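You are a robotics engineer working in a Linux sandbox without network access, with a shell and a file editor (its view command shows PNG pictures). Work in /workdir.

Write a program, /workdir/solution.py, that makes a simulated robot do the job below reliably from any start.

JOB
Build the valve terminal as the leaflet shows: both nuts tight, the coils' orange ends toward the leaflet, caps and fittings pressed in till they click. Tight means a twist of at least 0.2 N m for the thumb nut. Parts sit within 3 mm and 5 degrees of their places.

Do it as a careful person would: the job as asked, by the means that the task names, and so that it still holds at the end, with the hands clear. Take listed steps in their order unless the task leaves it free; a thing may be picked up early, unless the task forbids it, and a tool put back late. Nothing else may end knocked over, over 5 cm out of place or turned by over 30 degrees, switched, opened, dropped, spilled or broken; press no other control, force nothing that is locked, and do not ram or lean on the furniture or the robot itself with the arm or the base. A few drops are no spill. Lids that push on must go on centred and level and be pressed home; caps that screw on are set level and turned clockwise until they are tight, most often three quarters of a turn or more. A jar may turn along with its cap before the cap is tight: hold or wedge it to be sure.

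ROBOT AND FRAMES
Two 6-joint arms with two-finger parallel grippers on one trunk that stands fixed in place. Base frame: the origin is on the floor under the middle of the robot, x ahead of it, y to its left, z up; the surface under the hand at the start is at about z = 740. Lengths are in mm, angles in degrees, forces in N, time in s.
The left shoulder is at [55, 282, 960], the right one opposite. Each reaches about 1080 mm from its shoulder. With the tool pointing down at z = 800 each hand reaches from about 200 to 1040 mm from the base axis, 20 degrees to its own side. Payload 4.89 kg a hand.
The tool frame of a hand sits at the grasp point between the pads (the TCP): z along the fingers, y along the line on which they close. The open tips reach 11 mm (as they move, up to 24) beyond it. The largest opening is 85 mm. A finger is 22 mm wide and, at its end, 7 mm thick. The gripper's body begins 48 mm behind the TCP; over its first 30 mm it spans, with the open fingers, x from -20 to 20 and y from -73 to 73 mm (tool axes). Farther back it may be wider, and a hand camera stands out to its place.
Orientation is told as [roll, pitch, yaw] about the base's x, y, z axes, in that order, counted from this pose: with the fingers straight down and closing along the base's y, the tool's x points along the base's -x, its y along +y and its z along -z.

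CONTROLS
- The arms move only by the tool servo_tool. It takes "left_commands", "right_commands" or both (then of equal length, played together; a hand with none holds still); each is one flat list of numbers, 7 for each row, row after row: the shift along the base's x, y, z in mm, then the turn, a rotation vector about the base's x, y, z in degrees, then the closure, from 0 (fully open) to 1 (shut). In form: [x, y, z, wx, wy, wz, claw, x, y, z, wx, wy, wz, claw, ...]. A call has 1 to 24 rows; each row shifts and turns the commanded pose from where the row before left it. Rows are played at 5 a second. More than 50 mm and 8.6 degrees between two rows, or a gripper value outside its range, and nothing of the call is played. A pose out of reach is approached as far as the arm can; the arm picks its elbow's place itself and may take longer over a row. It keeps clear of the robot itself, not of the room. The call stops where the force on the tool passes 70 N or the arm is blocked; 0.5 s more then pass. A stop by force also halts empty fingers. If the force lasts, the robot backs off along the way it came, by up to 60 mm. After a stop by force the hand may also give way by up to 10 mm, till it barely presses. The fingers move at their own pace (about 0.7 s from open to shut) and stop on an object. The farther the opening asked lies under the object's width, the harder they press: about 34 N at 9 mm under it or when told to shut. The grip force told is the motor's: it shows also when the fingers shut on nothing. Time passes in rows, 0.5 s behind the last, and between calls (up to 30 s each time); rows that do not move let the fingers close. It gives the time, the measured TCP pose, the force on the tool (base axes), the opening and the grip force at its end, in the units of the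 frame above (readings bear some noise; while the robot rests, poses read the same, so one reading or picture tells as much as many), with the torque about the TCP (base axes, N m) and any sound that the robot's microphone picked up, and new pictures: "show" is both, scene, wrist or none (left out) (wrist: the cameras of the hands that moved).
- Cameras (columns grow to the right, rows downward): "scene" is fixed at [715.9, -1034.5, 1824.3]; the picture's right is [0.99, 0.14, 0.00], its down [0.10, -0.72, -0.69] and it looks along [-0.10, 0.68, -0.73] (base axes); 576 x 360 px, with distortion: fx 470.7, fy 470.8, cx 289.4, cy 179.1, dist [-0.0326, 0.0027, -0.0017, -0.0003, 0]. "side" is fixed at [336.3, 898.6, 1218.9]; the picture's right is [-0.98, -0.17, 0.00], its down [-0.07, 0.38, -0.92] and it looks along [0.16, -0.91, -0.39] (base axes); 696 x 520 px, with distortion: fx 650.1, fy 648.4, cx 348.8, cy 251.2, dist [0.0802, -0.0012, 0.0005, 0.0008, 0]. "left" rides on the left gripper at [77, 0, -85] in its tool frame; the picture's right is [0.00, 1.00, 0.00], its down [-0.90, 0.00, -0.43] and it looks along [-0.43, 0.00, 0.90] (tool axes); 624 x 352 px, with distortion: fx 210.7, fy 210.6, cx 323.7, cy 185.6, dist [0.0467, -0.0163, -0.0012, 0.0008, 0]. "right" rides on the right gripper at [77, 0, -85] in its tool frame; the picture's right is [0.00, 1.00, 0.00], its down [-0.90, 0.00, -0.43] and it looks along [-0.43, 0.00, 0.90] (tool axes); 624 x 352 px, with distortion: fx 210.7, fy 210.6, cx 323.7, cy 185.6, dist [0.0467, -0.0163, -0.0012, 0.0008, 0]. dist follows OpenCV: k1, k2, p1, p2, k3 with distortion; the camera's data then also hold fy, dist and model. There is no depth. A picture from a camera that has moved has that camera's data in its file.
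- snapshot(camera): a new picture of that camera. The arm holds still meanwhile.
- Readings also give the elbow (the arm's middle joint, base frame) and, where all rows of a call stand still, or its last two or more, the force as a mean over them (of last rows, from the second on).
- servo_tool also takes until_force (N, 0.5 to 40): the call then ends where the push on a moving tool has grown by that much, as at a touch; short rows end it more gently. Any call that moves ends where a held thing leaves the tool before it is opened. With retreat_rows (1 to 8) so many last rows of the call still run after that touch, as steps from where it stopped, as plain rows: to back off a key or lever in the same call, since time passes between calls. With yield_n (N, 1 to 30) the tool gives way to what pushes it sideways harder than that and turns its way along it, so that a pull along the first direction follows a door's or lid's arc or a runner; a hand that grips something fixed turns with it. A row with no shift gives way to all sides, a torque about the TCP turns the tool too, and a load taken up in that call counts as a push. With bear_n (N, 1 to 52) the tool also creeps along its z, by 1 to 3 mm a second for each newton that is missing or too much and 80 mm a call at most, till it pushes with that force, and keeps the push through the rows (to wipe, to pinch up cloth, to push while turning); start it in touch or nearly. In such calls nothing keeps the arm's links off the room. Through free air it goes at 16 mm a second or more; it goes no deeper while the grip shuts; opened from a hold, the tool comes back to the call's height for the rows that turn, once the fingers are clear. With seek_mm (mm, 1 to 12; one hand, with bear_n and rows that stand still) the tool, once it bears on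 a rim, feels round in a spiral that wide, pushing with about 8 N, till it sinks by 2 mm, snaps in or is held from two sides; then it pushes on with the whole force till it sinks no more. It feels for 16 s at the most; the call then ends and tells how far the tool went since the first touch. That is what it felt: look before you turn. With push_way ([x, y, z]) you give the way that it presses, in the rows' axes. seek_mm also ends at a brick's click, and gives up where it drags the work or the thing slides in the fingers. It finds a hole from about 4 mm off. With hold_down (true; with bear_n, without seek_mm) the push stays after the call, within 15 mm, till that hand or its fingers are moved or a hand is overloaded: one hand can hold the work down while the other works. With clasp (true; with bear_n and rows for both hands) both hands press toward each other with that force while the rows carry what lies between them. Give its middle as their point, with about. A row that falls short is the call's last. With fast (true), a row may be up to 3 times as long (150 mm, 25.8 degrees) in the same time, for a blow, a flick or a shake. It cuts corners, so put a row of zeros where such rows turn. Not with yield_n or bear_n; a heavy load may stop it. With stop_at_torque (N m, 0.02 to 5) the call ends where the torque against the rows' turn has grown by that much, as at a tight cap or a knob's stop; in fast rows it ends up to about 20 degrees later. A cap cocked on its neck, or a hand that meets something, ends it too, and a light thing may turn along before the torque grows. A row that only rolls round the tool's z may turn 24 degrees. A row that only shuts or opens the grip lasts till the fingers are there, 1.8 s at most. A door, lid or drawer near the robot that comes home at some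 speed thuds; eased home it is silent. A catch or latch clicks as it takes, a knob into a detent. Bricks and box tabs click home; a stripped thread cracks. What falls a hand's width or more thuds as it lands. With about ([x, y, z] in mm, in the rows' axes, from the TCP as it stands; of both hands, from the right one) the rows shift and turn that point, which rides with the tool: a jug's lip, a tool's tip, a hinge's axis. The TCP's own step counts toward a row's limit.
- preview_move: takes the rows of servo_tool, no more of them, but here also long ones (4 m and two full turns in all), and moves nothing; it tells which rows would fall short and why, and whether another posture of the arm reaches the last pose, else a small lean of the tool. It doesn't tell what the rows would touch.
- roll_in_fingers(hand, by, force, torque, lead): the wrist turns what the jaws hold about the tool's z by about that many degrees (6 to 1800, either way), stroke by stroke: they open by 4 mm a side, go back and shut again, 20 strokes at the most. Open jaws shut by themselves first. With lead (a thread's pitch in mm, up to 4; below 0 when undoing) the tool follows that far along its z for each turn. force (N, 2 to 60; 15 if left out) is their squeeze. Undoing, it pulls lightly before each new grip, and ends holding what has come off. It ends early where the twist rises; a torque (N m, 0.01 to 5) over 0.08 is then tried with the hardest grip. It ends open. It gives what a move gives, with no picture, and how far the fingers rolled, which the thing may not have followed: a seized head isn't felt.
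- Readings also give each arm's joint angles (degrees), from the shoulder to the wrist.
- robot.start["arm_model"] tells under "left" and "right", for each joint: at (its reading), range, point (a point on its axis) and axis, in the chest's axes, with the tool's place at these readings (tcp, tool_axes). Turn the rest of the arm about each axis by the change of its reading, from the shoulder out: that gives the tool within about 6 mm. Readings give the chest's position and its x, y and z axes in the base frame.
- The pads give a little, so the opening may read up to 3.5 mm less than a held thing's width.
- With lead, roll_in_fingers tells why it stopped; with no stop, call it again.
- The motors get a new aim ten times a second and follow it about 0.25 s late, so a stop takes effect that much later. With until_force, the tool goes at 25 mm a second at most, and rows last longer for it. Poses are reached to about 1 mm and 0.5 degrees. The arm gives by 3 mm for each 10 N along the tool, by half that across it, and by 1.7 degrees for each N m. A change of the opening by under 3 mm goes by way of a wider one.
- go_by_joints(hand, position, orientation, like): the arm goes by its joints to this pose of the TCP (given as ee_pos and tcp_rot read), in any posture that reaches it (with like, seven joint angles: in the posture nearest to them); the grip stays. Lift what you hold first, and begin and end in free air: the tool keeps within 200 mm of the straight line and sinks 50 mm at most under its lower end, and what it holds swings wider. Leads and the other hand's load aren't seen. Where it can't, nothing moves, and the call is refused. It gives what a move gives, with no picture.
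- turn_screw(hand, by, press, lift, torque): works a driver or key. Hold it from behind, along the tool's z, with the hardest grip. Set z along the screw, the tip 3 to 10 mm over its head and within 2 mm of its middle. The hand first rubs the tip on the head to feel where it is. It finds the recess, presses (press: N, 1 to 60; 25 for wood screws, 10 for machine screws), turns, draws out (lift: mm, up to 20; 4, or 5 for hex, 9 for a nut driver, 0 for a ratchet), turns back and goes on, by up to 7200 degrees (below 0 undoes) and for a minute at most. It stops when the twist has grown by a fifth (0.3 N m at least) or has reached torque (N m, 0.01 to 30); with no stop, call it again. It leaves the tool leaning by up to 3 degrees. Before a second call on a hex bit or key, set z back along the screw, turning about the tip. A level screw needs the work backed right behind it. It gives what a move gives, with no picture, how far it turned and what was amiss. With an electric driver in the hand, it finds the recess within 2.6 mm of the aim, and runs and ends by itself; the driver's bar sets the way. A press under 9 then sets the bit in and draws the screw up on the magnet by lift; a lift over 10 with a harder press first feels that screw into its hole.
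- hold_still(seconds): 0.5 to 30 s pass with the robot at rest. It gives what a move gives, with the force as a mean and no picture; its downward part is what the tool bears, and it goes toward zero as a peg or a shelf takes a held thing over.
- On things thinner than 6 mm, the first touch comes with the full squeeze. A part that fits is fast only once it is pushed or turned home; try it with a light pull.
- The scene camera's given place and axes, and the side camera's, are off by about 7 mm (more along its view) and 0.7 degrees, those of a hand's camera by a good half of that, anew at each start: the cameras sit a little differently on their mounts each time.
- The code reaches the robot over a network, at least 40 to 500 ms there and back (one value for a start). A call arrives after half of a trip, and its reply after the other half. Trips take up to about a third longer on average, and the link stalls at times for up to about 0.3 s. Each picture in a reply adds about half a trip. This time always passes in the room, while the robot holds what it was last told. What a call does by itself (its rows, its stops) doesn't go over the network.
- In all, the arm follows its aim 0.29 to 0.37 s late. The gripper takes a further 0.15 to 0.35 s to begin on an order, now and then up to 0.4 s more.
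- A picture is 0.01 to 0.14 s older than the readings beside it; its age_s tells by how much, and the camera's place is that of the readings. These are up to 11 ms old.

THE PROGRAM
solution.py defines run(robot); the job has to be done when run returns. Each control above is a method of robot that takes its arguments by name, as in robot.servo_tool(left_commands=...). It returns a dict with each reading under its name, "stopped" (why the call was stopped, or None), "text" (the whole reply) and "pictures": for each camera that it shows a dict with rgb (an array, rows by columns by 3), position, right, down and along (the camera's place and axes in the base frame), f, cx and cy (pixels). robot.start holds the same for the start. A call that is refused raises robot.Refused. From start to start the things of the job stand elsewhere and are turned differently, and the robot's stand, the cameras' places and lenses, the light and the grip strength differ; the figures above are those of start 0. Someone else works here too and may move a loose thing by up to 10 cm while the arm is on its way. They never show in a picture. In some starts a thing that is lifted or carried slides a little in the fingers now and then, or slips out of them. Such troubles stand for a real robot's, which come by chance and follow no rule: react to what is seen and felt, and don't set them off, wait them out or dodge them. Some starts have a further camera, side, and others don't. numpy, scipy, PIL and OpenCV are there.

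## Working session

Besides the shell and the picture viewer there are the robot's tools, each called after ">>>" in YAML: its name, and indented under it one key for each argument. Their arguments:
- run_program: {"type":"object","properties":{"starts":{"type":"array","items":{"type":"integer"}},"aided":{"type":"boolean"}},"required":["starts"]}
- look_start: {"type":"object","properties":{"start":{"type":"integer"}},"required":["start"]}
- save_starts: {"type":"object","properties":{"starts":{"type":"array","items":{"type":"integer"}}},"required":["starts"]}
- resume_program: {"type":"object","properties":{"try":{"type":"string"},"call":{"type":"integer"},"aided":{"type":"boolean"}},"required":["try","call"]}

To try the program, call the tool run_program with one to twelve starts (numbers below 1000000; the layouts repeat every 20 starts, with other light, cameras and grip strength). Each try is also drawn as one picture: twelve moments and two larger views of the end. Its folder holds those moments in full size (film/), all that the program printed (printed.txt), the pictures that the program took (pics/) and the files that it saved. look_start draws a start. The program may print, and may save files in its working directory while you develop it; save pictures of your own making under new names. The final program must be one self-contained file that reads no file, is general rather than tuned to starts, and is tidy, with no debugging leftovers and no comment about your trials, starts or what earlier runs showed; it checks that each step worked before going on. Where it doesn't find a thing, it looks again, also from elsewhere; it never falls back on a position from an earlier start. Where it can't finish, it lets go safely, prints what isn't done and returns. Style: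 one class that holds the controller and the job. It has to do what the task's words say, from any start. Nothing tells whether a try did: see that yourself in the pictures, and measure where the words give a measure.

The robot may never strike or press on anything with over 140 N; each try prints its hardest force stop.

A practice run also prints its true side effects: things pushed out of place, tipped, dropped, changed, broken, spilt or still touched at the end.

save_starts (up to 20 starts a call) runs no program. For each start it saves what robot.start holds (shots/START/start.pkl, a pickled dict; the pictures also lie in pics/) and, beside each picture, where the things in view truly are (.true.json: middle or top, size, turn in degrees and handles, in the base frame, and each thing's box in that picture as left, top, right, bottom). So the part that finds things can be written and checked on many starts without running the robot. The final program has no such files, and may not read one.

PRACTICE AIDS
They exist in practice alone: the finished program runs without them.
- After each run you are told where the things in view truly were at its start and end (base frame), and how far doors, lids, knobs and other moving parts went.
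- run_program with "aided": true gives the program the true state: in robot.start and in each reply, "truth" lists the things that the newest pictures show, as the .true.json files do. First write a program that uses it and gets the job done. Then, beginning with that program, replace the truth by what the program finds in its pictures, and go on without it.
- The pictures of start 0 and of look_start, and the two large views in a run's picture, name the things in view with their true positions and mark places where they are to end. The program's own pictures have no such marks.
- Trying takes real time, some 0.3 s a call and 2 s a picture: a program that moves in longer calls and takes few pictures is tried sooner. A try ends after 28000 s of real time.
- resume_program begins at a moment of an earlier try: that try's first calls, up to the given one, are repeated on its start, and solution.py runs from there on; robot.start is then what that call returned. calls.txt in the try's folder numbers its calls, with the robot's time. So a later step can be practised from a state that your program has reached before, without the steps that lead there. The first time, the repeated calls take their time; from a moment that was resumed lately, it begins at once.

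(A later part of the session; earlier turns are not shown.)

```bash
        grown = [cv2.dilate(top + np.float32(1 + margin / 2 * (top > self.table + TRAY_FLOOR + 2)), disc(margin)) for margin in MARGINS]
        return NS(top=top, grown=np.stack(grown, -1), wide=cv2.dilate(top, np.ones((int(100 / CELL),) * 2)))

    def posture(self, hand, poses):
        """The arm at tool poses: its stretch from shoulder to wrist, its last and first joint angles and the middles of its wrist's housings."""
        axis, shoulder = poses[..., :3, 2], self.shoulder[hand]
        wrist = poses[..., :3, 3] - WRIST * axis - shoulder
        pan = np.arctan2(wrist[..., 1], wrist[..., 0]) + SIDE[hand] * np.arcsin(np.minimum(WRIST_OFFSET / norm(wrist[..., :2], axis=-1), 1))
        across = np.stack([-np.sin(pan), np.cos(pan), 0 * pan], -1)
        out = unit(np.cross(axis, across))
        arm = wrist - WRIST_LINK * out + SIDE[hand] * WRIST_OFFSET * across
        roll = np.arctan2(-(poses[..., :3, 1] * out).sum(-1), -(poses[..., :3, 0] * out).sum(-1))
        housings = shoulder + np.stack([wrist, wrist - WRIST_LINK * out, arm], -2)
        return NS(stretch=norm(arm, axis=-1), roll=np.degrees(roll), pan=np.degrees(pan), housings=housings)

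    def room(self, obstacles, poses, width):
        """How many of the margins the hand keeps at each pose."""
        points = apply(poses, hand_points(round(width)))
        return (points[..., 2:] > obstacles.grown[self.cells(points)]).all(1).sum(1)

    def costs(self, hand, obstacles, poses, width, rise):
        """How awkward each tool pose is, when it is come to from that much higher; endless where it cannot be taken."""
        lean = np.degrees(np.arccos(np.clip(-poses[:, 2, 2], -1, 1)))
        arm, above = self.posture(hand, poses), self.posture(hand, raised(poses, rise))
        stretch = np.maximum(arm.stretch, above.stretch)
        cost = (lean / 22) ** 2 + (arm.roll / 130) ** 4 + abs(arm.roll) / 400 + (stretch / LONGEST) ** 2 + 2 * (stretch / LONGEST) ** 30
        usable = (lean < 58) & (stretch < LONGEST) & (arm.stretch > 230) & (abs(arm.roll) < 166)
        usable &= (arm.housings[..., 2] - 62 > obstacles.wide[self.cells(arm.housings)]).all(1)
        cost[~usable] = np.inf
        if usable.any():
            cost[usable] += np.array(MARGIN_COSTS)[self.room(obstacles, poses[usable], width + 2 * LEAST_GAP)]
        return cost

    def plan(self, part, goals, pose=None, hands=HANDS, obstacles=None):
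        """The cheapest way to take a part and bring it to one of the goal poses, or None."""
        obstacles = obstacles or self.obstacles(self.things(part))
        sources = likewise(part.kind, part.pose if pose is None else pose)
        best = None
        for grasp in grasps(part.kind):
            if best and grasp.cost + 1 >= best.cost:
                break
            picks, places = sources @ grasp.tool, goals @ grasp.tool
            if max(picks[:, 2, 2].min(), places[:, 2, 2].min()) > -0.53:
                continue
            for hand in hands:
                there = self.costs(hand, obstacles, places, grasp.width, KINDS[part.kind].lead + 10)
                if np.isfinite(there.min()):
                    here = self.costs(hand, obstacles, picks, grasp.width, LOOK_RISE) + self.misgivings(part, picks)
                    cost = grasp.cost + here.min() + there.min() + 0.2 * (hand != self.busy)
                    if cost < (best.cost if best else np.inf):
                        best = NS(cost=cost, hand=hand, grasp=grasp, pick=picks[here.argmin()], source=sources[here.argmin()],
                                  goal=goals[there.argmin()], goals=goals)
        if best:
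            kept = self.room(obstacles, best.pick[None], best.grasp.width + 2 * LEAST_GAP)[0]
            best.opening = best.grasp.width + 2 * (LEAST_GAP + min(MARGINS[kept - 1] / 2, 5))
        return best

    def misgivings(self, part, picks):
        """An extra cost for picks like those that have failed on this part."""
        return sum(4 * np.exp(-(norm(picks[:, :3, 3] - tried[:3, 3], axis=1) / 15) ** 2) * (picks[:, :3, 1] @ tried[:3, 1]) ** 8 for tried in part.failed)

    def spare_goals(self, part, rest):
        """Poses on a free stretch of table in front of the manifold in which a part can be laid down."""
        taken = (self.relief(self.things(part)) > self.table + 1).astype(np.uint8)
        free = cv2.distanceTransform(1 - taken, cv2.DIST_L2, 5) * CELL
        spots = apply(self.deck, np.mgrid[-230:-90:10, -260:261:10, -DECK:1 - DECK].reshape(3, -1).T)
        needed = np.ptp(MODELS[part.kind].corners, axis=0).max() / 2 + 55
        stretch = np.max([self.posture(hand, np.array([frame(spot, DOWN) for spot in spots])).stretch for hand in HANDS], 0)
        spot = spots[np.argmax(np.minimum(free[self.cells(spots)], needed) - np.maximum(stretch - 600, 0) / 20)]
        poses = np.array([frame(spot - turn(0, 0, yaw) @ rest @ MODELS[part.kind].middles[0], turn(0, 0, yaw) @ rest) for yaw in range(0, 360, 30)])
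        poses[:, 2, 3] += self.table - lowest(part.kind, poses)
        return np.concatenate([likewise(part.kind, pose)[::12] for pose in poses]) if part.kind in ROUND else poses

    def route(self, hand, goal):
        """Corners of a way to a tool pose that clears everything, with what the hand holds."""
        start, end = self.attitude(hand, self.tool(hand)), self.attitude(hand, goal)
        obstacles = self.obstacles(self.things())
        points = hand_points(round(max(self.width(hand), FULL_WIDTH * (1 - self.claw[hand]) if not self.load else 0)))
        if self.load and self.load.hand == hand:
            points = np.vstack([points, apply(self.load.grip, skin(self.load.part.kind))])
        corners, front = [start, end], self.deck[0, 3] + 150
        if norm(end[:2] - start[:2]) > 160 or abs(end[5] - start[5]) > 60:
            corners[1:1] = [np.r_[front, corner[1:]] for corner in (start, end) if corner[0] > front + 30]
        way = [start]
        for first, second in zip(corners, corners[1:]):
            steps = np.linspace(first, second, int(norm(second[:2] - first[:2]) / 12 + norm(second[3:] - first[3:]) / 6) + 2)
            swept = apply(np.array([self.pose_of(step) for step in steps]), points)
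            needed = (obstacles.grown[self.cells(swept)] - swept[..., 2:] + steps[:, 2, None, None]).max((0, 1)) + 10
            height = needed[needed < max(needed[0], first[2], second[2]) + 60].max()
            way += [np.r_[corner[:2], max(corner[2], height), corner[3:]] for corner in (first, second)]
        return way[1:] + [end]
E
cat >> src/b_models.py <<'E'


# For each kind of part: how far above its seat it is clear of it, whether it clicks, and where it may be gripped
# (solid, the part's axis along which the fingers close, extra cost).
KINDS = {
    'blue valve': NS(lead=13, clicks=False, zones=((0, 1, 0), (1, 0, 7))),
    'white valve': NS(lead=13, clicks=False, zones=((0, 1, 0), (1, 0, 7))),
    'bar': NS(lead=30, clicks=False, zones=((0, 1, 0), (0, 2, 3))),
    'nut': NS(lead=20, clicks=False, zones=((0, 1, 0),)),
    'coil': NS(lead=39, clicks=False, zones=((0, 1, 0), (0, 0, 1.5), (0, 2, 3))),
    'cap': NS(lead=13, clicks=True, zones=((0, 1, 0),)),
    'silencer': NS(lead=19, clicks=True, zones=((0, 1, 0),)),
    'gauge': NS(lead=19, clicks=True, zones=((0, 1, 0),)),
    'green fitting': NS(lead=19, clicks=True, zones=((0, 1, 0),)),
}
CELL, MAP_CORNER, MAP_SIZE = 1.5, np.array([100.0, -900.0]), (760, 1200)
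MARGINS, MARGIN_COSTS = (0.5, 2, 4.5, 8, 14), (np.inf, 9, 3.5, 1.2, 0.35, 0)
LEAST_GAP, LOOK_RISE = 2.5, 65
WRIST, WRIST_LINK, WRIST_OFFSET, LONGEST = 242, 100, 127, 808


def likewise(kind, pose):
    """The poses of a part that cannot be told from this one."""
    if kind in ROUND:
        axis = pose[:3, 2]
        level = unit(np.cross(UP, axis)) if abs(axis[2]) < 0.999 else unit(np.cross(axis, [1, 0, 0]))
        pose = frame(pose[:3, 3], np.c_[np.cross(level, axis), level, axis])
    return pose @ np.array([frame(rotation=turn(0, 0, yaw)) for yaw in range(0, 360, 15 if kind in ROUND else 180 if kind == 'bar' else 360)])


@lru_cache(None)
def grasps(kind):
    """Tool poses in a part's frame that grip it, the firmest first."""
    model, found = MODELS[kind], []
    for solid, axis, extra in KINDS[kind].zones:
        corners = np.vstack(model.solids[solid][1:])
        if (kind, axis) == ('coil', 0):
            corners = model.corners
        low, high = corners.min(0), corners.max(0)
        centre, size, closing = (low + high) / 2, high - low, np.eye(3)[axis]
        extent = size * (1 - closing) * ([0, 0, 1] if len(model.solids[solid][1]) > 4 else 1)
        contact = centre + np.stack(np.meshgrid(*[np.linspace(-e / 2, e / 2, int(e) + 1) for e in extent]), -1).reshape(-1, 3)
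        width, tip = size[axis], tip_reach(size[axis])
        near = hand_points(round(width + 2 * LEAST_GAP))
        near = near[near[:, 2] > -60][::2]
        straight = -UP if axis < 2 else np.eye(3)[1]
        shifts = (0, -3, 3, -6, 6, -9, 9) if size.max() < 50 else (0, -8, 8, -16, 16, -25, 25)
        for sign, angle, shift, depth in product((1,) if kind in ROUND else (1, -1), range(0, 360, 15), shifts, (10, 7, 4, 2, 0, -2, -5)):
            along = turn(*closing * angle) @ straight
            rotation = np.c_[np.cross(sign * closing, along), sign * closing, along]
            tool = frame(centre - rotation @ [shift, 0, tip - depth], rotation)
            touched = (contact - tool[:3, 3]) @ rotation
            touched = touched[(abs(touched[:, 0]) < 10) & (touched[:, 2] < tip - 1) & (touched[:, 2] > tip - 36)]
            hold = len(touched) ** (1 / np.count_nonzero(extent))
            if hold >= 6:
                weight = (centre - tool[:3, 3]) @ rotation
                cost = extra + 12 / hold + (touched[:, 0].mean() / 6) ** 2 + (weight[0] / 20) ** 2
                if not within(kind, apply(tool, near[:: 1 if extra else 5]), 0.5).any():
                    found.append(NS(tool=tool, width=width, cost=cost))
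    return sorted(found, key=lambda grasp: grasp.cost)
E
sed -i 's/^from types import/from itertools import product\nfrom types import/' src/a_geom.py
cat > src/d_ctrl.py <<'E'


class ValveTerminal:
    """Drives the two arms and builds the terminal."""

    class Trouble(Exception):
        """A step went wrong and has to be tried again."""

    def __init__(self, robot):
        self.robot, self.reply, self.heard = robot, robot.start, ''
        self.random = np.random.default_rng(0)
        chest = np.array(robot.start['chest position'], float)
        self.shoulder = {hand: chest + [60, 420 * SIDE[hand], 0] for hand in HANDS}
        self.claw = {hand: 0.0 for hand in HANDS}
        self.mount, self.balance = {}, {hand: np.ones(3, np.float32) for hand in HANDS}
        self.deck, self.table, self.fixtures, self.merits = None, 740.0, {}, {}
        self.parts = [NS(kind=kind, pose=None, seated=False, failed=[]) for kind, _ in STEPS]
        self.busy, self.load, self.parked = None, None, set()

    # Moving

    def tool(self, hand):
        return frame(self.reply[hand + '_ee_pos'], Rotation.from_euler('xyz', self.reply[hand + '_tcp_rot'], degrees=True).as_matrix() @ DOWN)

    def width(self, hand):
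        return float(np.clip(self.reply[hand + '_grip_width'], 0, FULL_WIDTH))

    def attitude(self, hand, pose):
        """A tool pose as place, lean and yaw, the yaw counted within the range of the last joint."""
        lean, arm = swing(-UP, pose[:3, 2]), self.posture(hand, pose)
        yaw = heading(lean.T @ pose[:3, :3] @ DOWN)
        return np.r_[pose[:3, 3], rotvec(lean)[:2], arm.roll + arm.pan + wrap(yaw - arm.roll - arm.pan)]

    def pose_of(self, attitude):
        return frame(attitude[:3], turn(*attitude[3:5], 0) @ turn(0, 0, attitude[5]) @ DOWN)

    def servo(self, hand, rows, show=False, **options):
        """Plays rows of shifts and turns. Gives why they were stopped, or None."""
        for first in range(0, len(rows), 24):
            numbers = [float(number) for row in rows[first:first + 24] for number in (*row, self.claw[hand])]
            pictures = {'show': 'wrist'} if show and first + 24 >= len(rows) else {}
            self.reply = self.robot.servo_tool(**{hand + '_commands': numbers}, **options, **pictures)
            self.heard += ''.join(line for line in self.reply['text'].split('\n') if 'heard' in line)
            if self.reply['stopped']:
                break
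        if self.load and self.load.hand == hand and self.width(hand) < 0.5 * self.load.width:
            part, self.load = self.load.part, None
            raise self.Trouble(f'the {part.kind} slipped out of the fingers')
        return self.reply['stopped']

    def follow(self, hand, corners, step=45, still=1, **options):
        """Goes from where the tool is through these attitudes."""
        path = [self.attitude(hand, self.tool(hand))]
        for corner in corners:
            change = abs(corner - path[-1])
            if change.max() > 0.02:
                count = int(max(norm(change[:3]) / step, (norm(change[3:5]) + change[5]) / 8)) + 1
                path += list(np.linspace(path[-1], corner, count + 1)[1:])
        poses = [self.pose_of(attitude) for attitude in path]
        rows = [[*(after[:3, 3] - before[:3, 3]), *rotvec(after[:3, :3] @ before[:3, :3].T)] for before, after in zip(poses, poses[1:])]
        return self.servo(hand, rows + [[0] * 6] * max(still, not rows), **options)

    def move(self, hand, goal, **options):
        return self.follow(hand, [self.attitude(hand, goal)], **options)

    def lower(self, hand, goal, force=5, step=4):
        """Goes straight to a pose, but stops at a touch."""
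        return self.move(hand, goal, step=step, still=0, until_force=force)

    def lift(self, hand, height, **options):
        return self.move(hand, raised(self.tool(hand), height), **{'step': 15, **options})

    def trim(self, hand, goal, within=0.45):
        """Takes out the error that a move has left."""
        for _ in range(4):
            tool = self.tool(hand)
            shift, rotation = goal[:3, 3] - tool[:3, 3], rotvec(goal[:3, :3] @ tool[:3, :3].T)
            if norm(shift * [1, 1, 0.5]) < within and norm(rotation) < 0.4:
                break
            if norm(shift) > 8 or norm(rotation) > 4:
                self.move(hand, goal, step=20)
            else:
                self.servo(hand, [[*shift * 0.8, *rotation * 0.8], [0] * 6])

    def travel(self, hand, goal, **options):
        """Goes to a pose over everything in between, the other hand out of the way."""
        other = HANDS[hand == 'left']
        if other not in self.parked:
            self.park(other)
        self.busy = hand
        self.parked.discard(hand)
        for _ in range(2):
            stopped = self.follow(hand, self.route(hand, goal), **options)
            if stopped:
                self.lift(hand, 30)
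                raise self.Trouble(f'a move was stopped: {stopped}')
            if norm((self.tool(hand) - goal)[:3, 3]) < 12:
                return
        raise self.Trouble('a pose is out of reach')

    def park(self, hand):
        goal = frame((430, 560 * SIDE[hand], self.table + 260), DOWN)
        self.follow(hand, self.route(hand, goal) if self.deck is not None else [self.attitude(hand, goal)])
        self.parked.add(hand)

    def set_opening(self, hand, width):
        """Sets the opening that the next rows ask for."""
        self.claw[hand] = float(np.clip(1 - width / FULL_WIDTH, 0, 1))

    def open_to(self, hand, width):
        self.set_opening(hand, width)
        self.servo(hand, [[0] * 6])

    # Looking

    def look(self, hand):
        """A view from the hand's camera where it is now."""
        picture = (self.reply.get('pictures') or {}).get(hand) or self.robot.snapshot(camera=hand)['pictures'][hand]
        tool, axes = self.tool(hand), Rotation.from_matrix(np.c_[picture['right'], picture['down'], picture['along']]).as_matrix()
        view = NS(hand=hand, tool=tool, width=self.width(hand), wrist=frame(tool[:3, 3], axes), rgb=picture['rgb'],
                  focal=np.array([picture['f'], picture.get('fy', picture['f'])]), centre=np.array([picture['cx'], picture['cy']]),
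                  dist=np.array(picture.get('dist', np.zeros(5)), float))
        self.mount.setdefault(hand, inv(view.wrist) @ frame(picture['position'], axes))
        return self.develop(view)

    def develop(self, view):
        """Gives a view its place, its colours and its mask of the hand, by the camera's present calibration."""
        view.pose = view.wrist @ self.mount[view.hand]
        view.image = cv2.GaussianBlur(view.rgb.astype(np.float32), (0, 0), 0.5) * self.balance[view.hand]
        view.open = np.zeros(view.rgb.shape[:2], np.uint8)
        view.open[3:-3, 3:-3] = 1
        for limits in fingers(view.width):
            corners = np.vstack(box('black', *np.add(limits, [-1, 1] * 3))[1:])
            cv2.fillConvexPoly(view.open, cv2.convexHull(np.rint(project(view, apply(view.tool, corners))).astype(np.int32)), 0)
        return view

    def look_from(self, hand, pose):
        """A view from this tool pose, or from as near to it as is clear and within reach."""
        obstacles = self.obstacles(self.things())
        for _ in range(40):
            if self.posture(hand, pose).stretch > LONGEST - 10:
                pose = frame(10 * unit((self.shoulder[hand] - pose[:3, 3]) * [1, 1, 0])) @ pose
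            elif self.room(obstacles, raised(pose, -15)[None], 0)[0] < len(MARGINS):
                pose = frame((-7, 0, 7)) @ pose
        self.set_opening(hand, 0)
        self.travel(hand, pose, still=2, show=True)
        return self.look(hand)

    def look_at(self, hand, place, yaw, lean, distance):
        rotation = turn(*lean, 0) @ turn(0, 0, yaw) @ DOWN
        return self.look_from(hand, frame(place - rotation @ (LENS + distance * unit(np.array([-0.3, 0, 0.95]))), rotation))
E
cat > src/g_job.py <<'E'

    # Surveying

    def spot_manifold(self, views):
        """Matches the pattern of the four gaskets. Gives how well it agrees and the manifold's rough pose."""
        xs, ys = np.arange(250, 1050, 2.0), np.arange(-700, 700, 2.0)
        plane = np.stack(np.broadcast_arrays(xs[:, None], ys, self.table + DECK), -1)
        best = (0, None)
        for view in views:
            grey = sample(view.image.mean(2), project(view, plane))
            for yaw in range(-24, 25, 4):
                x, y = np.moveaxis(np.moveaxis(np.mgrid[-46:47:2, -112:113:2], 0, -1) @ turn(0, 0, yaw)[:2, :2], -1, 0)
                pattern = cv2.GaussianBlur(1 - np.float32((abs(x) < 40) & (abs(y) < 90) & (abs(y % 50 - 25) < 13)), (0, 0), 1)
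                _, score, _, (column, row) = cv2.minMaxLoc(cv2.matchTemplate(grey, pattern, cv2.TM_CCOEFF_NORMED))
                if score > best[0]:
                    best = score, frame(plane[row + 23, column + 56], turn(0, 0, yaw))
        return best

    def set_deck(self, pose):
        self.deck, self.table = pose, pose[2, 3] - DECK
        self.fixtures.update({'manifold': pose, 'posts': pose, 'surroundings': pose})

    def find_manifold(self):
        score, pose = self.spot_manifold([self.look(hand) for hand in HANDS])
        for hand, x, y in (('left', 560, 120), ('right', 560, -200), ('left', 720, 200), ('right', 720, -320)):
            if score > 0.8:
                break
            self.park(HANDS[hand == 'left'])
            self.set_opening(hand, 0)
            self.move(hand, frame((x, y, self.table + 300), DOWN), still=2, show=True)
            self.parked.discard(hand)
            score, pose = max((score, pose), self.spot_manifold([self.look(hand)]), key=lambda match: match[0])
        if score < 0.65:
            raise self.Trouble('the manifold is not to be seen')
        self.set_deck(pose)

    def calibrate(self, views):
        """Finds the manifold's pose and both cameras' mounts together, then their colour balance. Gives the share of edges met."""
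        slack, drift = [30, 30, 6, 0.01, 0.01, 10] + [10, 10, 10, 2, 2, 2] * 2, np.zeros(18)
        for reach in (12, 9, 7, 5, 3, 2, 2, 1.5):
            rows = []
            for view in views:
                view.pose = view.wrist @ self.mount[view.hand]
                points, pull, miss, weight = edge_misses(view, MODELS['manifold'], self.deck, reach, [(MODELS['posts'], self.deck)])
                mounts = [-levers(view.pose, points, pull) * (hand == view.hand) for hand in HANDS]
                rows.append((np.hstack([levers(self.deck, points, pull), *mounts]), miss, weight))
            step, _ = robust_step(*map(np.concatenate, zip(*rows)), reach / 5, slack, drift)
            drift += step
            self.set_deck(self.deck @ twist(step[:6]))
            self.mount = {hand: self.mount[hand] @ twist(part) for hand, part in zip(HANDS, step[6:].reshape(2, 6))}
        for hand in HANDS:
            pixels = np.vstack([view.rgb[view.open > 0][::7] for view in views if view.hand == hand]).astype(float)
            bluish = np.log((pixels[:, 2] + 4) / (pixels[:, 0] + 4))
            self.balance[hand] = np.float32(TABLE_COLOUR / np.median(pixels[(bluish > 0.04) & (bluish < 0.7) & (pixels[:, 1] > 50)], 0))
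        for view in views:
            self.develop(view)
        return min(fit([view for view in views if view.hand == hand][:4], MODELS['manifold'], self.deck, [0.01] * 6,
                       [(MODELS['posts'], self.deck)], (1.5,))[1] for hand in HANDS)

    def sweep(self, jitter):
        """Views of the manifold from all round and of the whole bench, by both hands."""
        views = []
        for hand in sorted(HANDS, key=lambda hand: hand != self.busy):
            side, shift = SIDE[hand], self.random.uniform(-jitter, jitter, 3) * [1, 1, 0]
            for yaw, lean in ((0, 22), (80, 15), (125, 0), (-90, -20)):
                views.append(self.look_at(hand, self.deck[:3, 3] + shift, yaw * side, (0, lean), 220))
            for x, y, lean in ((60, 120, 0), (190, 290, -12), (190, 410, -12), (10, 390, 0), (-175, 370, 0), (-175, 125, 0)):
                rotation = turn(0, lean, 0) @ DOWN
                views.append(self.look_from(hand, frame(self.deck[:3, 3] + shift + [x, y * side, 235] - rotation @ LENS, rotation)))
        return views

    def circle(self, place):
        """Views of one place from three sides."""
        hand = min(HANDS, key=lambda hand: norm(place - self.shoulder[hand]))
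        yaws = (0, 60, -60) if place[0] > self.deck[0, 3] + 150 else (0, 100, -100)
        return [self.look_at(hand, np.r_[place[:2], self.table + 15], yaw, (0, 0), 230) for yaw in yaws]

    def survey(self, near=None):
        """Finds the furniture and all loose parts anew; where one is missing, looks again from elsewhere."""
        views = [] if near is None else self.circle(near)
        for jitter in (0, 50, 70):
            views += self.sweep(jitter)
            if not self.calibrated:
                if self.calibrate(views) < 0.5:
                    continue
                self.calibrated = True
            for part in self.parts:
                part.pose = part.pose if part.seated else None
            self.find_furniture(views)
            self.find_parts(views)
            if all(part.pose is not None for part in self.parts):
                return
        raise self.Trouble('not found: ' + ', '.join(part.kind for part in self.parts if part.pose is None))

    def confirm(self, view, part):
        """Checks in a close view that a part lies where it is believed to, and refines its pose."""
        model, others = MODELS[part.kind], self.screens(part.pose[:3, 3], part)
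        if not self.best_views([view], middle(part.kind, part.pose), others=others):
            return None
        resting = abs(part.pose[2, :3]).max() > 0.9999 or abs(part.pose[2, 2]) < 0.01
        slack = [3, 3, 0.05, 0.05, 0.05, 4] if resting else [1.5, 1.5, 0.3, 1, 1, 2]
        pose, quality = fit([view], model, part.pose, slack, others, (6, 4, 3, 2, 1.5))
        merit = resemblance([view], model, pose[None], others)[0] * (0.35 + quality)
        self.note('confirm', part.kind, round(merit, 2), round(quality, 2), (pose - part.pose)[:3, 3].round(1))
        if merit < 0.3:
            return False
        part.pose = pose
        return True

    def note(self, *items):
        pass

    # Handling

    def take(self, part, plan):
        """Picks a part up as planned, after a last look at it. Gives the plan that was followed."""
        hand = plan.hand
        for _ in range(3):
            self.set_opening(hand, plan.opening)
            above = raised(plan.pick, LOOK_RISE)
            self.travel(hand, above, still=2, show=True)
            view = self.look(hand)
            self.stale = middle(part.kind, part.pose)
            if self.confirm(view, part) is False:
                raise self.Trouble(f'the {part.kind} is not where it was')
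            for other in self.parts:
                if other is not part and not other.seated and norm(middle(other.kind, other.pose) - self.stale) < 70:
                    if self.confirm(view, other) is False:
                        raise self.Trouble(f'the {other.kind} is not where it was')
            sources = likewise(part.kind, part.pose)
            source = sources[np.argmax((sources[:, :3, :3] * plan.source[:3, :3]).sum((1, 2)))]
            if self.room(self.obstacles(self.things(part)), (source @ plan.grasp.tool)[None], plan.opening)[0] > 0:
                break
            plan = self.plan(part, plan.goals)
            if not plan:
                raise self.Trouble(f'there is no room to grip the {part.kind}')
            hand = plan.hand
        pick = source @ plan.grasp.tool
        entry = apply(source, MODELS[part.kind].solids[0][2])[:, 2].max() - apply(pick, hand_points(round(plan.opening)))[:, 2].min() + 6
        touched = self.lower(hand, raised(pick, np.clip(entry, 15, 45)))
        if not touched:
            self.trim(hand, raised(pick, np.clip(entry, 15, 45)), 0.9)
            touched = self.lower(hand, pick)
        if touched and self.tool(hand)[2, 3] > pick[2, 3] + 2:
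            part.failed.append(pick)
            self.lift(hand, 60)
            raise self.Trouble(f'the fingers met something at the {part.kind}')
        if not touched:
            self.trim(hand, pick, 0.8)
        grip = inv(plan.grasp.tool)
        grip[[0, 2], 3] += (apply(inv(self.tool(hand)), middle(part.kind, source)) - middle(part.kind, grip))[[0, 2]] * [1, 1]
        self.open_to(hand, 0)
        self.note('gripped', part.kind, self.width(hand), plan.grasp.width)
        if not -5 < self.width(hand) - plan.grasp.width < 2.5:
            part.failed.append(pick)
            self.open_to(hand, plan.opening)
            self.lift(hand, 60)
            raise self.Trouble(f'the fingers did not close on the {part.kind}')
        self.load, part.pose, self.stale = NS(hand=hand, part=part, grip=grip, width=self.width(hand), opening=plan.grasp.width), None, None
        self.lift(hand, 25, step=8, still=0)
        return plan

    def check_grip(self):
        """Sees where the held part sits in the fingers; it may have slid or swung between the pads."""
        load = self.load
        view, kind = self.look(load.hand), load.part.kind
        model, pose = MODELS[kind], view.tool @ load.grip
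        axes = frame(middle(kind, pose), view.tool[:3, :3])
        merit = lambda trial, share: resemblance([view], model, trial[None])[0] * (0.35 + share)
        kept = fit([view], model, pose, [0.7, 0.2, 0.15, 0.05, 0.3, 0.1], axes=axes)
        steps = self.random.normal(size=(400, 6)) * [4, 0, 4, 0, 9, 0] * self.random.random((400, 1))
        trials = np.array([axes @ twist(step) @ inv(axes) @ pose for step in steps])
        starts = [pose, *trials[np.argsort(-resemblance([view], model, trials))[:4]]]
        slid = max((fit([view], model, start, [3, 0.2, 3, 0.05, 6, 0.1], axes=axes) for start in starts), key=lambda option: merit(*option))
        self.note('in hand', kind, *[(round(merit(*o), 2), round(o[1], 2), (inv(axes) @ o[0] @ inv(pose) @ axes)[:3, 3].round(1), rotvec((inv(axes) @ o[0] @ inv(pose) @ axes)[:3, :3]).round(1)) for o in (kept, slid)])
        load.grip = inv(view.tool) @ (slid if merit(*slid) > 1.12 * merit(*kept) else kept)[0]

    def hover(self, goal, goals, height):
        """Brings the held part over its goal, by what a look at it shows. Gives the goal, which may be another of the same worth."""
        load = self.load
        self.travel(load.hand, raised(goal, height + 5) @ inv(load.grip), still=2, show=True)
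        self.check_grip()
        costs = self.costs(load.hand, self.obstacles(self.things()), goals @ inv(load.grip), load.opening, height)
        present = np.argmin(norm(goals - goal, axis=(1, 2)))
        if not np.isfinite(costs[present]) and np.isfinite(costs.min()):
            goal = goals[costs.argmin()]
            self.travel(load.hand, raised(goal, height + 5) @ inv(load.grip))
        self.trim(load.hand, raised(goal, height) @ inv(load.grip))
        return goal

    def let_go(self):
        """Opens the fingers and rises. The part is then believed to be where it was held. Gives a view of it."""
        load, self.load = self.load, None
        load.part.pose = self.tool(load.hand) @ load.grip
        self.open_to(load.hand, load.opening + 2 * LEAST_GAP + 2)
        self.lift(load.hand, 20, step=7, still=0)
        self.lift(load.hand, 40, step=20, still=2, show=True)
        return self.look(load.hand)

    def gap(self, goal):
        """How far the held part still is above its goal."""
        return (self.tool(self.load.hand) @ self.load.grip - goal)[2, 3]

    def press(self, hand, force, **options):
        """Pushes straight down with a force, then eases off."""
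        self.servo(hand, [[0] * 6] * 4, bear_n=force, push_way=[0, 0, -1], **options)

    def insert(self, plan):
        """Lowers the held part onto its seat; where it is caught on the way, feels for the hole, or lifts it and aims again."""
        load, goal = self.load, plan.goal
        hand, kind = load.hand, load.part.kind
        resting = NUT_TRAVEL if kind == 'nut' else 0
        home = lambda: self.gap(goal) < resting + 1.8 or KINDS[kind].clicks and 'snap' in self.heard
        for attempt in range(3):
            goal, self.heard = self.hover(goal, plan.goals, KINDS[kind].lead), ''
            self.lower(hand, raised(goal, resting - 3) @ inv(load.grip), force=4, step=2.5)
            self.note('lowered', kind, round(self.gap(goal), 1), self.heard)
            for _ in range(3):
                if not home():
                    self.press(hand, 16 if KINDS[kind].clicks else 10, seek_mm=2.5 + attempt)
                    self.note('sought', kind, round(self.gap(goal), 1), self.heard)
            if home():
                break
            self.lift(hand, KINDS[kind].lead + 5 - self.gap(goal), step=6)
        else:
            raise self.Trouble(f'the {kind} does not go onto its seat')
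        if KINDS[kind].clicks and 'snap' not in self.heard:
            self.press(hand, 25)
            self.note('pressed', kind, round(self.gap(goal), 1), self.heard)
        part = load.part
        view = self.let_go()
        part.pose, part.clicked = raised(goal, resting), 'snap' in self.heard
        self.note('seated', kind, self.inspect([view], part))
        part.seated, part.goal = True, goal

    def inspect(self, views, part):
        """How well a seated part is seen, and how far above its seat."""
        model, others = MODELS[part.kind], self.screens(part.pose[:3, 3], part)
        pose, quality = fit(views, model, part.pose, [0.3, 0.3, 4, 0.1, 0.1, 1], others)
        return round(resemblance(views, model, pose[None], others)[0] * (0.35 + quality), 2), round(pose[2, 3] - part.pose[2, 3], 1)

    def tighten(self, part):
        """Runs a nut down its stud till the twist rises."""
        poses = likewise('nut', part.pose) @ frame((0, 0, 31), DOWN)
        obstacles = self.obstacles(self.things(part))
        costs = np.array([self.costs(hand, obstacles, poses, 30, 30) - 0.5 * (hand == self.busy) for hand in HANDS])
        index, which = np.unravel_index(costs.argmin(), costs.shape)
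        hand, pose = HANDS[index], poses[which]
        self.set_opening(hand, 36)
        self.travel(hand, raised(pose, 20))
        self.trim(hand, raised(pose, 20))
        self.lower(hand, pose)
        self.trim(hand, pose)
        for _ in range(6):
            self.reply = self.robot.roll_in_fingers(hand=hand, by=1080, lead=1, torque=NUT_TORQUE)
            if 'rose' in self.reply['text']:
                break
        self.note('tightened', (self.tool(hand) - pose)[:3, 3].round(1))
        self.set_opening(hand, self.width(hand))
        part.pose = part.goal
        self.lift(hand, 60, still=2, show=True)
        self.note('nut', self.inspect([self.look(hand)], part))

    def lay_aside(self, part):
        """Lays a part on free table, nearer to upright if it is not. Gives whether that could be planned."""
        rests = sorted(restings(part.kind), key=lambda rest: -rest[2, 2])
        if part.kind in FITTINGS and tilt(part.pose) > 30:
            rests = rests[1:2] + rests[:1]
        for rest in rests[:-1] or rests:
            plan = self.plan(part, self.spare_goals(part, rest))
            if plan:
                self.set_down(self.take(part, plan))
                return True
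        return False

    def set_down(self, plan):
        load = self.load
        goal = self.hover(plan.goal, plan.goals, 12)
        self.lower(load.hand, raised(goal, -4) @ inv(load.grip), force=2, step=1.5)
        view = self.let_go()
        load.part.pose, load.part.failed, self.stale = goal, [], goal[:3, 3]
        if not self.confirm(view, load.part):
            raise self.Trouble(f'the {load.part.kind} did not stay as it was put')
        self.stale = None

    def drag(self, part, goals):
        """Slides a part, with shut finger tips on its top, to where it can be gripped. Gives whether there is such a place."""
        obstacles = self.obstacles(self.things(part))
        fixed = self.relief([(MODELS[name], pose) for name, pose in self.fixtures.items()])
        standing = self.relief([(MODELS[other.kind], other.pose) for other in self.parts if other is not part and (other.seated or other.kind in FITTINGS)])
        points = apply(part.pose, skin(part.kind))
        points, top = points[points[:, 2] < points[:, 2].min() + 12], apply(part.pose, np.vstack(MODELS[part.kind].solids[0][1:]))[:, 2].max()
        options = []
        for distance, bearing in product((8, 14, 20, 26, 32, 40, 55), range(0, 360, 30)):
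            shift = turn(0, 0, bearing)[:, 0] * distance
            swept = points + np.linspace(0.3, 1, 12)[:, None, None] * shift
            blocked = [(ground[self.cells(swept)] > swept[..., 2] + 2).any() for ground in (fixed, standing, obstacles.top)]
            if not blocked[0]:
                options.append((distance / 15 + 8 * blocked[1] + 3 * blocked[2], shift))
        best = None
        for cost, shift in sorted(options, key=lambda option: option[0]):
            if best and cost + 4 > best[0]:
                break
            plan = self.plan(part, goals, frame(shift) @ part.pose, obstacles=obstacles)
            pushes = np.array([frame([*middle(part.kind, part.pose)[:2], top + tip_reach(0)], turn(0, 0, yaw) @ DOWN) for yaw in range(-180, 180, 15)])
            for hand in HANDS if plan else ():
                costs = sum(self.costs(hand, obstacles, frame(share * shift) @ pushes, -2 * LEAST_GAP, 30) for share in (0, 0.5, 1)) / 6
                if cost + plan.cost + costs.min() < (best[0] if best else np.inf):
                    best = cost + plan.cost + costs.min(), hand, pushes[costs.argmin()], shift
        if not best:
            return False
        _, hand, push, shift = best
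        self.note('drag', part.kind, hand, shift.round())
        self.set_opening(hand, 0)
        self.travel(hand, raised(push, 15))
        self.trim(hand, raised(push, 15), 0.8)
        self.lower(hand, raised(push, -5), force=4, step=2.5)
        count = int(norm(shift) / 3) + 1
        self.servo(hand, [[0] * 6] * 3 + [[*(shift + unit(shift)) / count, 0, 0, 0]] * count, bear_n=8)
        self.lift(hand, 30)
        views = self.circle(middle(part.kind, part.pose) + shift)
        self.stale, start, part.pose = middle(part.kind, part.pose), part.pose, None
        found = self.search(views, part.kind, [[np.array([frame(share * shift) @ start for share in np.linspace(0, 1.1, 12)])]], obstacles.top)
        if not found or found[0][1] < LEAST_MERIT:
            raise self.Trouble(f'the {part.kind} is not where it was slid to')
        part.pose, self.stale = found[0][0], None
        return True

    # The job

    def do_step(self, kind, seat):
        """Brings one part of a kind to its seat, by way of a better place if it cannot be brought directly."""
        goals = likewise(kind, self.deck @ seat)
        for _ in range(5):
            loose = [part for part in self.parts if part.kind == kind and not part.seated]
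            plans = [(plan, part) for part in loose for plan in [self.plan(part, goals)] if plan]
            plan, part = min(plans, key=lambda item: item[0].cost) if plans else (None, loose[0])
            self.note('plan', kind, plan and (plan.hand, round(plan.cost, 1), plan.pick[:3, 3].round(), self.attitude(plan.hand, plan.pick)[3:].round(), self.attitude(plan.hand, plan.goal @ plan.grasp.tool)[3:].round(), plan.opening))
            if plan and not (kind == 'bar' and plan.cost > 8 and not part.failed and not getattr(part, 'dragged', False)):
                self.insert(self.take(part, plan))
                if kind == 'nut':
                    self.tighten(part)
                return
            part.dragged = True
            if not (kind == 'bar' and self.drag(part, goals) or plan or self.lay_aside(part) or self.drag(part, goals)):
                break
        raise self.Trouble(f'no way was found to grip the {kind}')

    def recover(self):
        """Frees the hand after a trouble and finds everything anew."""
        near = self.stale if self.stale is not None else self.tool(self.busy)[:3, 3]
        if self.load:
            load = self.load
            self.lift(load.hand, 40)
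            goals = np.concatenate([self.spare_goals(load.part, rest) for rest in restings(load.part.kind)])
            costs = self.costs(load.hand, self.obstacles(self.things()), goals @ inv(load.grip), load.opening, 30) + 5 * (1 - goals[:, 2, 2])
            self.set_down(NS(goal=goals[costs.argmin()], goals=goals))
        else:
            self.lift(self.busy, 40)
            self.survey(near)
        self.stale = None

    def build(self):
        self.find_manifold()
        self.survey()
        troubles = 0
        while self.steps:
            try:
                if self.upset:
                    self.recover()
                    self.upset = False
                self.do_step(*self.steps[0])
                self.steps.pop(0)
            except self.Trouble as trouble:
                print(f'Trouble: {trouble}.')
                troubles, self.upset = troubles + 1, True
                if troubles > 8:
                    raise

    def run(self):
        try:
            self.build()
        except (self.Trouble, self.robot.Refused) as trouble:
            print(f'Giving up: {trouble}.')
        if self.load:
            self.let_go()
        for hand in HANDS:
            self.park(hand)
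        print('Not done: ' + ', '.join(kind for kind, _ in self.steps) + '.' if self.steps else 'The valve terminal is built.')


def run(robot):
    ValveTerminal(robot).run()
E
python3 - <<'E'
s=open('src/b_models.py').read()
s=s.replace("CELL, MAP_CORNER","""NUT_TRAVEL, NUT_TORQUE = 5.7, 0.35

# The leaflet's steps: each part and its seat in the manifold's frame, whose x points to the leaflet.
STEPS = [
    *[(kind, frame((0, y, 0))) for kind, y in zip(('blue valve', 'white valve', 'white valve', 'blue valve'), ROWS)],
    ('bar', frame((STUDS[0][0], 0, 28.3), turn(0, 0, 90))),
    *[('nut', frame((*at, 38.3))) for at in STUDS],
    *[('coil', frame((26, y, 28.3))) for y in ROWS],
    *[('cap', frame((26, y, 54.3))) for y in ROWS],
    *[(kind, frame((*at, -14.5))) for kind, at in zip(('silencer', 'silencer', 'gauge', 'green fitting'), PORTS)],
]
CELL, MAP_CORNER""")
open('src/b_models.py','w').write(s)
s=open('src/d_ctrl.py').read()
s=s.replace("        self.busy, self.load, self.parked = None, None, set()\n","        self.busy, self.load, self.parked = None, None, set()\n        self.steps, self.calibrated, self.upset, self.stale = list(STEPS), False, False, None\n")
open('src/d_ctrl.py','w').write(s)
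E
cat > dev/hook.py <<'E'


import pickle, time, traceback
np.set_printoptions(suppress=True, linewidth=200, precision=2, legacy='1.25')
class Logged:
    def __init__(self, robot):
        self.r = robot; self.start = robot.start; self.Refused = robot.Refused; self.log = open('log.txt', 'w'); self.dump = open('replies.pkl', 'wb'); self.n = 0; self.t0 = time.time()
        pickle.dump(robot.start, self.dump)
    def __getattr__(self, name):
        def call(**kw):
            r = getattr(self.r, name)(**kw); self.n += 1
            small = dict(r); small['pictures'] = {c: dict(p, rgb=cv2.imencode('.png', p['rgb'])[1]) for c, p in (r.get('pictures') or {}).items()}
            pickle.dump((name, kw, small), self.dump); self.dump.flush()
            h = kw.get('hand') or ('left' if 'left_commands' in kw else 'right')
            extra = [x for x in r['text'].split('\n') if not x.startswith(('left', 'right', 'chest', 'clock', 'picture'))]
            if name != 'snapshot':
                print(f'    #{self.n} {r["clock"]:.0f}s', h[0], name[:5], len(kw.get(h + '_commands', [])) // 7, {k: v for k, v in kw.items() if 'comm' not in k} or '', r[h + '_ee_pos'], r[h + '_tcp_rot'], 'F', r[h + '_force'], 'w', r[h + '_grip_width'], extra or '', file=self.log, flush=True)
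            return r
        return call
def run(robot):
    L = Logged(robot); job = ValveTerminal(L)
    job.note = lambda *a: print(f'[{L.n} {time.time() - L.t0:.0f}]', *a, file=L.log, flush=True)
    globals()['print'], plain = (lambda *a, **k: (plain(*a, **k), k or job.note('PRINT', *a))), __import__('builtins').print
    survey = job.survey
    def logged_survey(*a):
        try: survey(*a)
        finally: job.note('survey', job.deck[:3, 3], {k: round(v, 2) for k, v in job.merits.items()}, *[(p.kind[:5], round(p.merit, 2), p.pose[:3, 3].round(), round(tilt(p.pose))) for p in job.parts if p.pose is not None and not p.seated])
    job.survey = logged_survey
    try: job.run()
    except Exception: job.note(traceback.format_exc()); raise
E
cat > dev/build.py <<'E'
import sys, glob
s = ''.join(open(f).read() for f in sorted(glob.glob('/workdir/src/*.py')))
if sys.argv[1:] == ['dev']: s += open('/workdir/dev/hook.py').read()
open('/workdir/solution.py', 'w').write(s); compile(s, 'solution.py', 'exec'); print(len(s.split('\n')), 'lines')
E
cat > dev/eng.py <<'E'
import sys, pickle, glob, json, time, os
sys.path.insert(0,'/workdir/tmp')
from mont import mont
src=''.join(open(f).read() for f in sorted(glob.glob('/workdir/src/*.py')))
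fn=f'/tmp/engsrc{os.getpid()}.py'; open(fn,'w').write(src); exec(compile(src,fn,'exec'))
np.set_printoptions(suppress=True,linewidth=200,precision=2,legacy='1.25')
NAME={'blue solenoid valve':'blue valve','white solenoid valve':'white valve','solenoid coil':'coil','clamp bar':'bar','red coil cap':'cap','thumb nut':'nut','exhaust silencer':'silencer'}
def true_pose(t):
    k=NAME[t['name']]; T=frame([*t['centre'][:2],t['foot_top_z'][0]],turn(0,0,t['yaw']+(0 if k=='bar' else 90)))
    return k,T@frame([6 if 'valve' in k else -6.3 if k=='coil' else 0,0,0])
def ready(s):
    d = pickle.load(open(sorted(glob.glob(f'/workdir/runs/*_start{s}/survey.pkl'))[-1], 'rb'))
    j=ValveTerminal(NS(start=d['log'][0]['read'])); V=[]; truth={}
    for l in d['log']:
        j.reply=dict(l['read'],pictures={l['hand']:l['pic']}); V.append(j.look(l['hand']))
        for t in l['truth'] or []: truth[(t['name'], *np.round(np.array(t['centre']) / 3))] = t
    j.set_deck(frame(d['M'])); j.q=j.calibrate(V)
    return j,V,list(truth.values())
def draw(v, items, scale=3):
    im = cv2.resize(v.rgb[:, :, ::-1], None, fx=scale, fy=scale, interpolation=cv2.INTER_CUBIC)
    for m, T in items:
        for p in (outline(v, m, T)[1] + .5) * scale - .5: im[int(round(p[1])), int(round(p[0]))] = (0, 255, 0)
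    return im
def crop(v,m,T,size=36,scale=5,lines=True):
    c=project(v,apply(T,m.corners)).mean(0); g=np.stack(np.meshgrid(*[np.arange(-size*scale//2,size*scale//2)/scale]*2),-1)+c
    im=np.clip(255*(np.clip(cv2.remap(v.image,g[...,0].astype('f4'),g[...,1].astype('f4'),cv2.INTER_CUBIC),0,255)/255)**.75,0,255).astype(np.uint8)[:,:,::-1].copy()
    if lines:
        for p in ((outline(v,m,T,gap=1.)[1]-c+size/2)*scale).round().astype(int):
            if (p>=0).all() and (p<size*scale).all(): im[p[1],p[0]]=(0,255,0)
    return im
ALL=(0,1,2,6,9,10,12,13,14,17,19)
E
cat > dev/t6.py <<'E'
exec(open('dev/eng.py').read())
for s in map(int,sys.argv[1:]):
    j,V,truth=ready(s); M=j.deck; t0=time.time(); j.find_furniture(V); t1=time.time(); j.find_parts(V)
    print(s,'cal %.2f'%j.q,M[:3,3],*['%s %.2f'%(k[:4],j.merits[k]) for k in FURNITURE],'t %.0f %.0f'%(t1-t0,time.time()-t1))
    pickle.dump((j.fixtures,j.parts),open(f'tmp/det_{s}.pkl','wb'))
    for k in KINDS:
        line=[]
        for p in j.parts:
            if p.kind!=k: continue
            if p.pose is None: line.append('MISSING'); continue
            T=p.pose; e=[norm((middle(k,T)-middle(k,true_pose(t)[1]))[:2])+abs(T[2,3]-t['foot_top_z'][0])+(0 if k in ROUND else abs(wrap((heading(T)-heading(true_pose(t)[1]))*(2 if k=='bar' else 1)))/2) for t in truth if NAME[t['name']]==k]
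            line.append('%.2f'%p.merit+('' if (e and min(e)<2.5 or k in FITTINGS) and tilt(T)<.1 and abs(T[2,3]-742)<3 else '(%d,%d,%.0f t%.0f)'%(*T[:3,3],tilt(T))))
        rest=[(m,T) for m,kk,T in j.found if kk==k and not any(p.pose is not None and overlap(k,T,p.kind,p.pose) for p in j.parts)]
        if rest: m,T=max(rest,key=lambda a:a[0]); line.append('/%.2f'%m+('(%d,%d,%.0f t%.0f)'%(*T[:3,3],tilt(T)) if m>.3 else ''))
        print('  '+k[:4],*line,end=';')
    print()
E
cat > dev/det.sh <<'E'
export OMP_NUM_THREADS=1 OPENBLAS_NUM_THREADS=1; (python3 dev/t6.py 0 1 2 6 9 10 > tmp/o1 2>&1 & python3 dev/t6.py 12 13 14 17 19 > tmp/o2 2>&1; wait); cat tmp/o1 tmp/o2
E
bash dev/det.sh
```

```text
0 cal 0.80 [548.05 -59.99 763.63] leaf 0.38 long 0.41 dark 0.28 yell 0.48 rack 0.70 t 9 44
  blue 0.73 0.71 /0.23;  whit 0.69 0.62 /0.19;  bar 0.82 /0.31(639,183,745 t5);  nut 0.77 0.68 /0.21;  coil 0.77 0.70 0.66(390,-254,766 t180) 0.63;  cap 0.93(427,-189,739 t4) 0.90 0.87 0.87(633,92,739 t3);  sile 0.81 0.64 /0.16;  gaug 0.66 /0.14;  gree 0.54(868,-439,740 t3);
1 cal 0.81 [547.93 -59.92 763.85] leaf 0.45 long 0.49 dark 0.38 yell 0.51 rack 0.48 t 7 41
  blue 0.78 0.52(692,418,755 t92) /0.15;  whit 0.69 0.58(484,389,739 t2) /0.17;  bar 0.83 /0.32(621,162,740 t0);  nut 0.74(733,-54,744 t3) 0.70 /0.19;  coil 0.62 0.62 0.60(445,-259,740 t2) 0.57;  cap 0.93(457,-117,739 t4) 0.92(654,105,739 t2) 0.92 0.89 /0.31(688,-537,784 t90);  sile 0.77 0.65(704,-287,742 t70) /0.15;  gaug 0.60(719,-416,742 t2) /0.19;  gree 0.49;
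2 cal 0.81 [ 647.95 -160.12  763.67] leaf 0.41 long 0.46 dark 0.29 yell 0.54 rack 0.73 t 6 31
  blue 0.71 0.45(682,324,740 t0) /0.18;  whit 0.71 0.64 /0.21;  bar 0.83 /0.37(738,81,741 t10);  nut 0.80(838,-189,743 t5) 0.57(956,-441,739 t2) /0.23;  coil 0.78 0.70(524,-511,740 t4) 0.64(628,-369,741 t10) 0.64(426,-318,740 t0);  cap 0.90(846,-23,742 t3) 0.85(546,-58,739 t4) 0.80(553,-322,739 t5) 0.78(926,99,739 t3) /0.38(788,-630,779 t14);  sile 0.76 0.72 /0.17;  gaug 0.61 /0.15;  gree 0.61;
6 cal 0.75 [597.87 -60.15 764.  ] leaf 0.33 long 0.39 dark 0.15 yell 0.45 rack 0.57 t 5 40
  blue 0.70(923,255,739 t0) 0.64 /0.12;  whit 0.64 0.44(636,293,744 t2) /0.19;  bar 0.82 /0.45(530,252,740 t16);  nut 0.64 0.60 /0.24;  coil 0.70 0.66 0.55 0.51;  cap 0.81(731,115,743 t3) 0.76(732,69,743 t3) 0.68 0.66 /0.42(741,-532,776 t12);  sile 0.69 0.68 /0.14;  gaug 0.52(777,-455,741 t1) /0.11;  gree 0.49(889,-491,740 t3);
9 cal 0.84 [ 647.77 -159.81  763.63] leaf 0.42 long 0.43 dark 0.30 yell 0.43 rack 0.38 t 7 42
  blue 0.73 0.60(833,143,744 t0) /0.16;  whit 0.75 0.67 /0.21;  bar 0.87 /0.42(740,77,741 t10);  nut 0.60 0.59 /0.26;  coil 0.70 0.63(573,-585,740 t3) 0.63 0.54;  cap 0.86 0.85 0.84(793,-99,742 t4) 0.82 /0.39(791,-631,777 t9);  sile 0.72(761,-574,740 t2) 0.57 /0.10;  gaug 0.63 /0.18;  gree 0.61;
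10 cal 0.85 [ 598.05 -110.04  764.05] leaf 0.42 long 0.49 dark 0.29 yell 0.35 rack 0.61 t 6 44
  blue 0.76 0.75 /0.12;  whit 0.59(398,81,740 t2) 0.53(558,371,739 t2) /0.17;  bar 0.85 /0.33(678,115,740 t0);  nut 0.67(371,-142,740 t4) 0.56 /0.22;  coil 0.67 0.64 0.60 0.58(664,-400,744 t3);  cap 0.97(781,-207,744 t4) 0.88(438,-15,739 t3) 0.84(678,60,739 t5) 0.82(892,160,739 t4) /0.32(743,-590,782 t74);  sile 0.74(875,-471,741 t1) 0.53 /0.37(366,-393,752 t90);  gaug 0.64 /0.20;  gree 0.54;
12 cal 0.82 [597.81 -60.05 763.47] leaf 0.37 long 0.42 dark 0.32 yell 0.52 rack 0.56 t 11 51
  blue 0.71 0.49(549,383,739 t0) /0.12;  whit 0.65 0.63 /0.17;  bar 0.81 /0.37(688,179,739 t0);  nut 0.75(522,-124,739 t4) 0.69 /0.20;  coil 0.73 0.68(414,-214,740 t2) 0.58 0.54(915,-358,740 t5);  cap 0.96(741,-78,743 t4) 0.95(502,137,739 t6) 0.90(775,-163,743 t4) 0.86 /0.40(743,-532,776 t12);  sile 0.69(500,-237,747 t90) 0.68 /0.13;  gaug 0.67 /0.17;  gree 0.55;
13 cal 0.74 [648.   -59.82 763.55] leaf 0.44 long 0.48 dark 0.33 yell 0.51 rack 0.52 t 7 44
  blue 0.66 0.50 /0.22;  whit 0.62 0.60 /0.22;  bar 0.85(738,-64,742 t7) /0.38(738,179,740 t0);  nut 0.58(927,-355,739 t5) 0.55(495,-36,739 t5) /0.23;  coil 0.70 0.69 0.66 0.56;  cap 0.85(729,-234,739 t4) 0.80(723,137,739 t4) 0.76(829,68,743 t3) 0.75 /0.34(791,-531,776 t11);  sile 0.79 0.55 /0.12;  gaug 0.57(468,-385,740 t1) /0.14;  gree 0.48;
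14 cal 0.83 [598.02  -9.95 763.9 ] leaf 0.42 long 0.46 dark 0.37 yell 0.49 rack 0.71 t 6 29
  blue 0.77 0.66;  whit 0.64 0.63 /0.20;  bar 0.83 /0.17;  nut 0.79 0.58 /0.21;  coil 0.71 0.65 0.55 0.54;  cap 1.01(778,1,743 t4) 0.88(791,-187,743 t6) 0.85(554,186,739 t3) 0.76(664,150,740 t6) /0.40(737,-481,778 t14);  sile 0.75 0.73 /0.14;  gaug 0.58 /0.15;  gree 0.57;
17 cal 0.76 [ 597.8  -110.14  763.81] leaf 0.41 long 0.44 dark 0.27 yell 0.45 rack 0.49 t 6 43
  blue 0.72 0.47(722,319,740 t0) /0.08;  whit 0.73 0.66 /0.19;  bar 0.85 /0.45(642,122,742 t10);  nut 0.71(730,-83,744 t8) 0.41 /0.23;  coil 0.70 0.61 0.58 0.54;  cap 0.81(687,-268,739 t4) 0.81(833,138,739 t2) 0.76 0.73 /0.26;  sile 0.65 0.59;  gaug 0.55 /0.18;  gree 0.32(619,-518,740 t2);
19 cal 0.84 [ 597.7  -110.22  763.85] leaf 0.38 long 0.50 dark 0.33 yell 0.48 rack 0.71 t 9 42
  blue 0.71 0.46(655,318,754 t92) /0.12;  whit 0.78 0.67 /0.19;  bar 0.85 /0.20;  nut 0.80(779,-184,743 t2) 0.70(796,-300,742 t18) /0.18;  coil 0.72 0.69 0.69 0.68(431,-463,740 t3);  cap 1.01(493,52,739 t7) 0.95 0.90(773,-44,742 t4) 0.88(649,-303,739 t1) /0.32(743,-583,776 t7);  sile 0.82 0.60(616,-299,743 t71) /0.16;  gaug MISSING /0.14;  gree 0.65;
```

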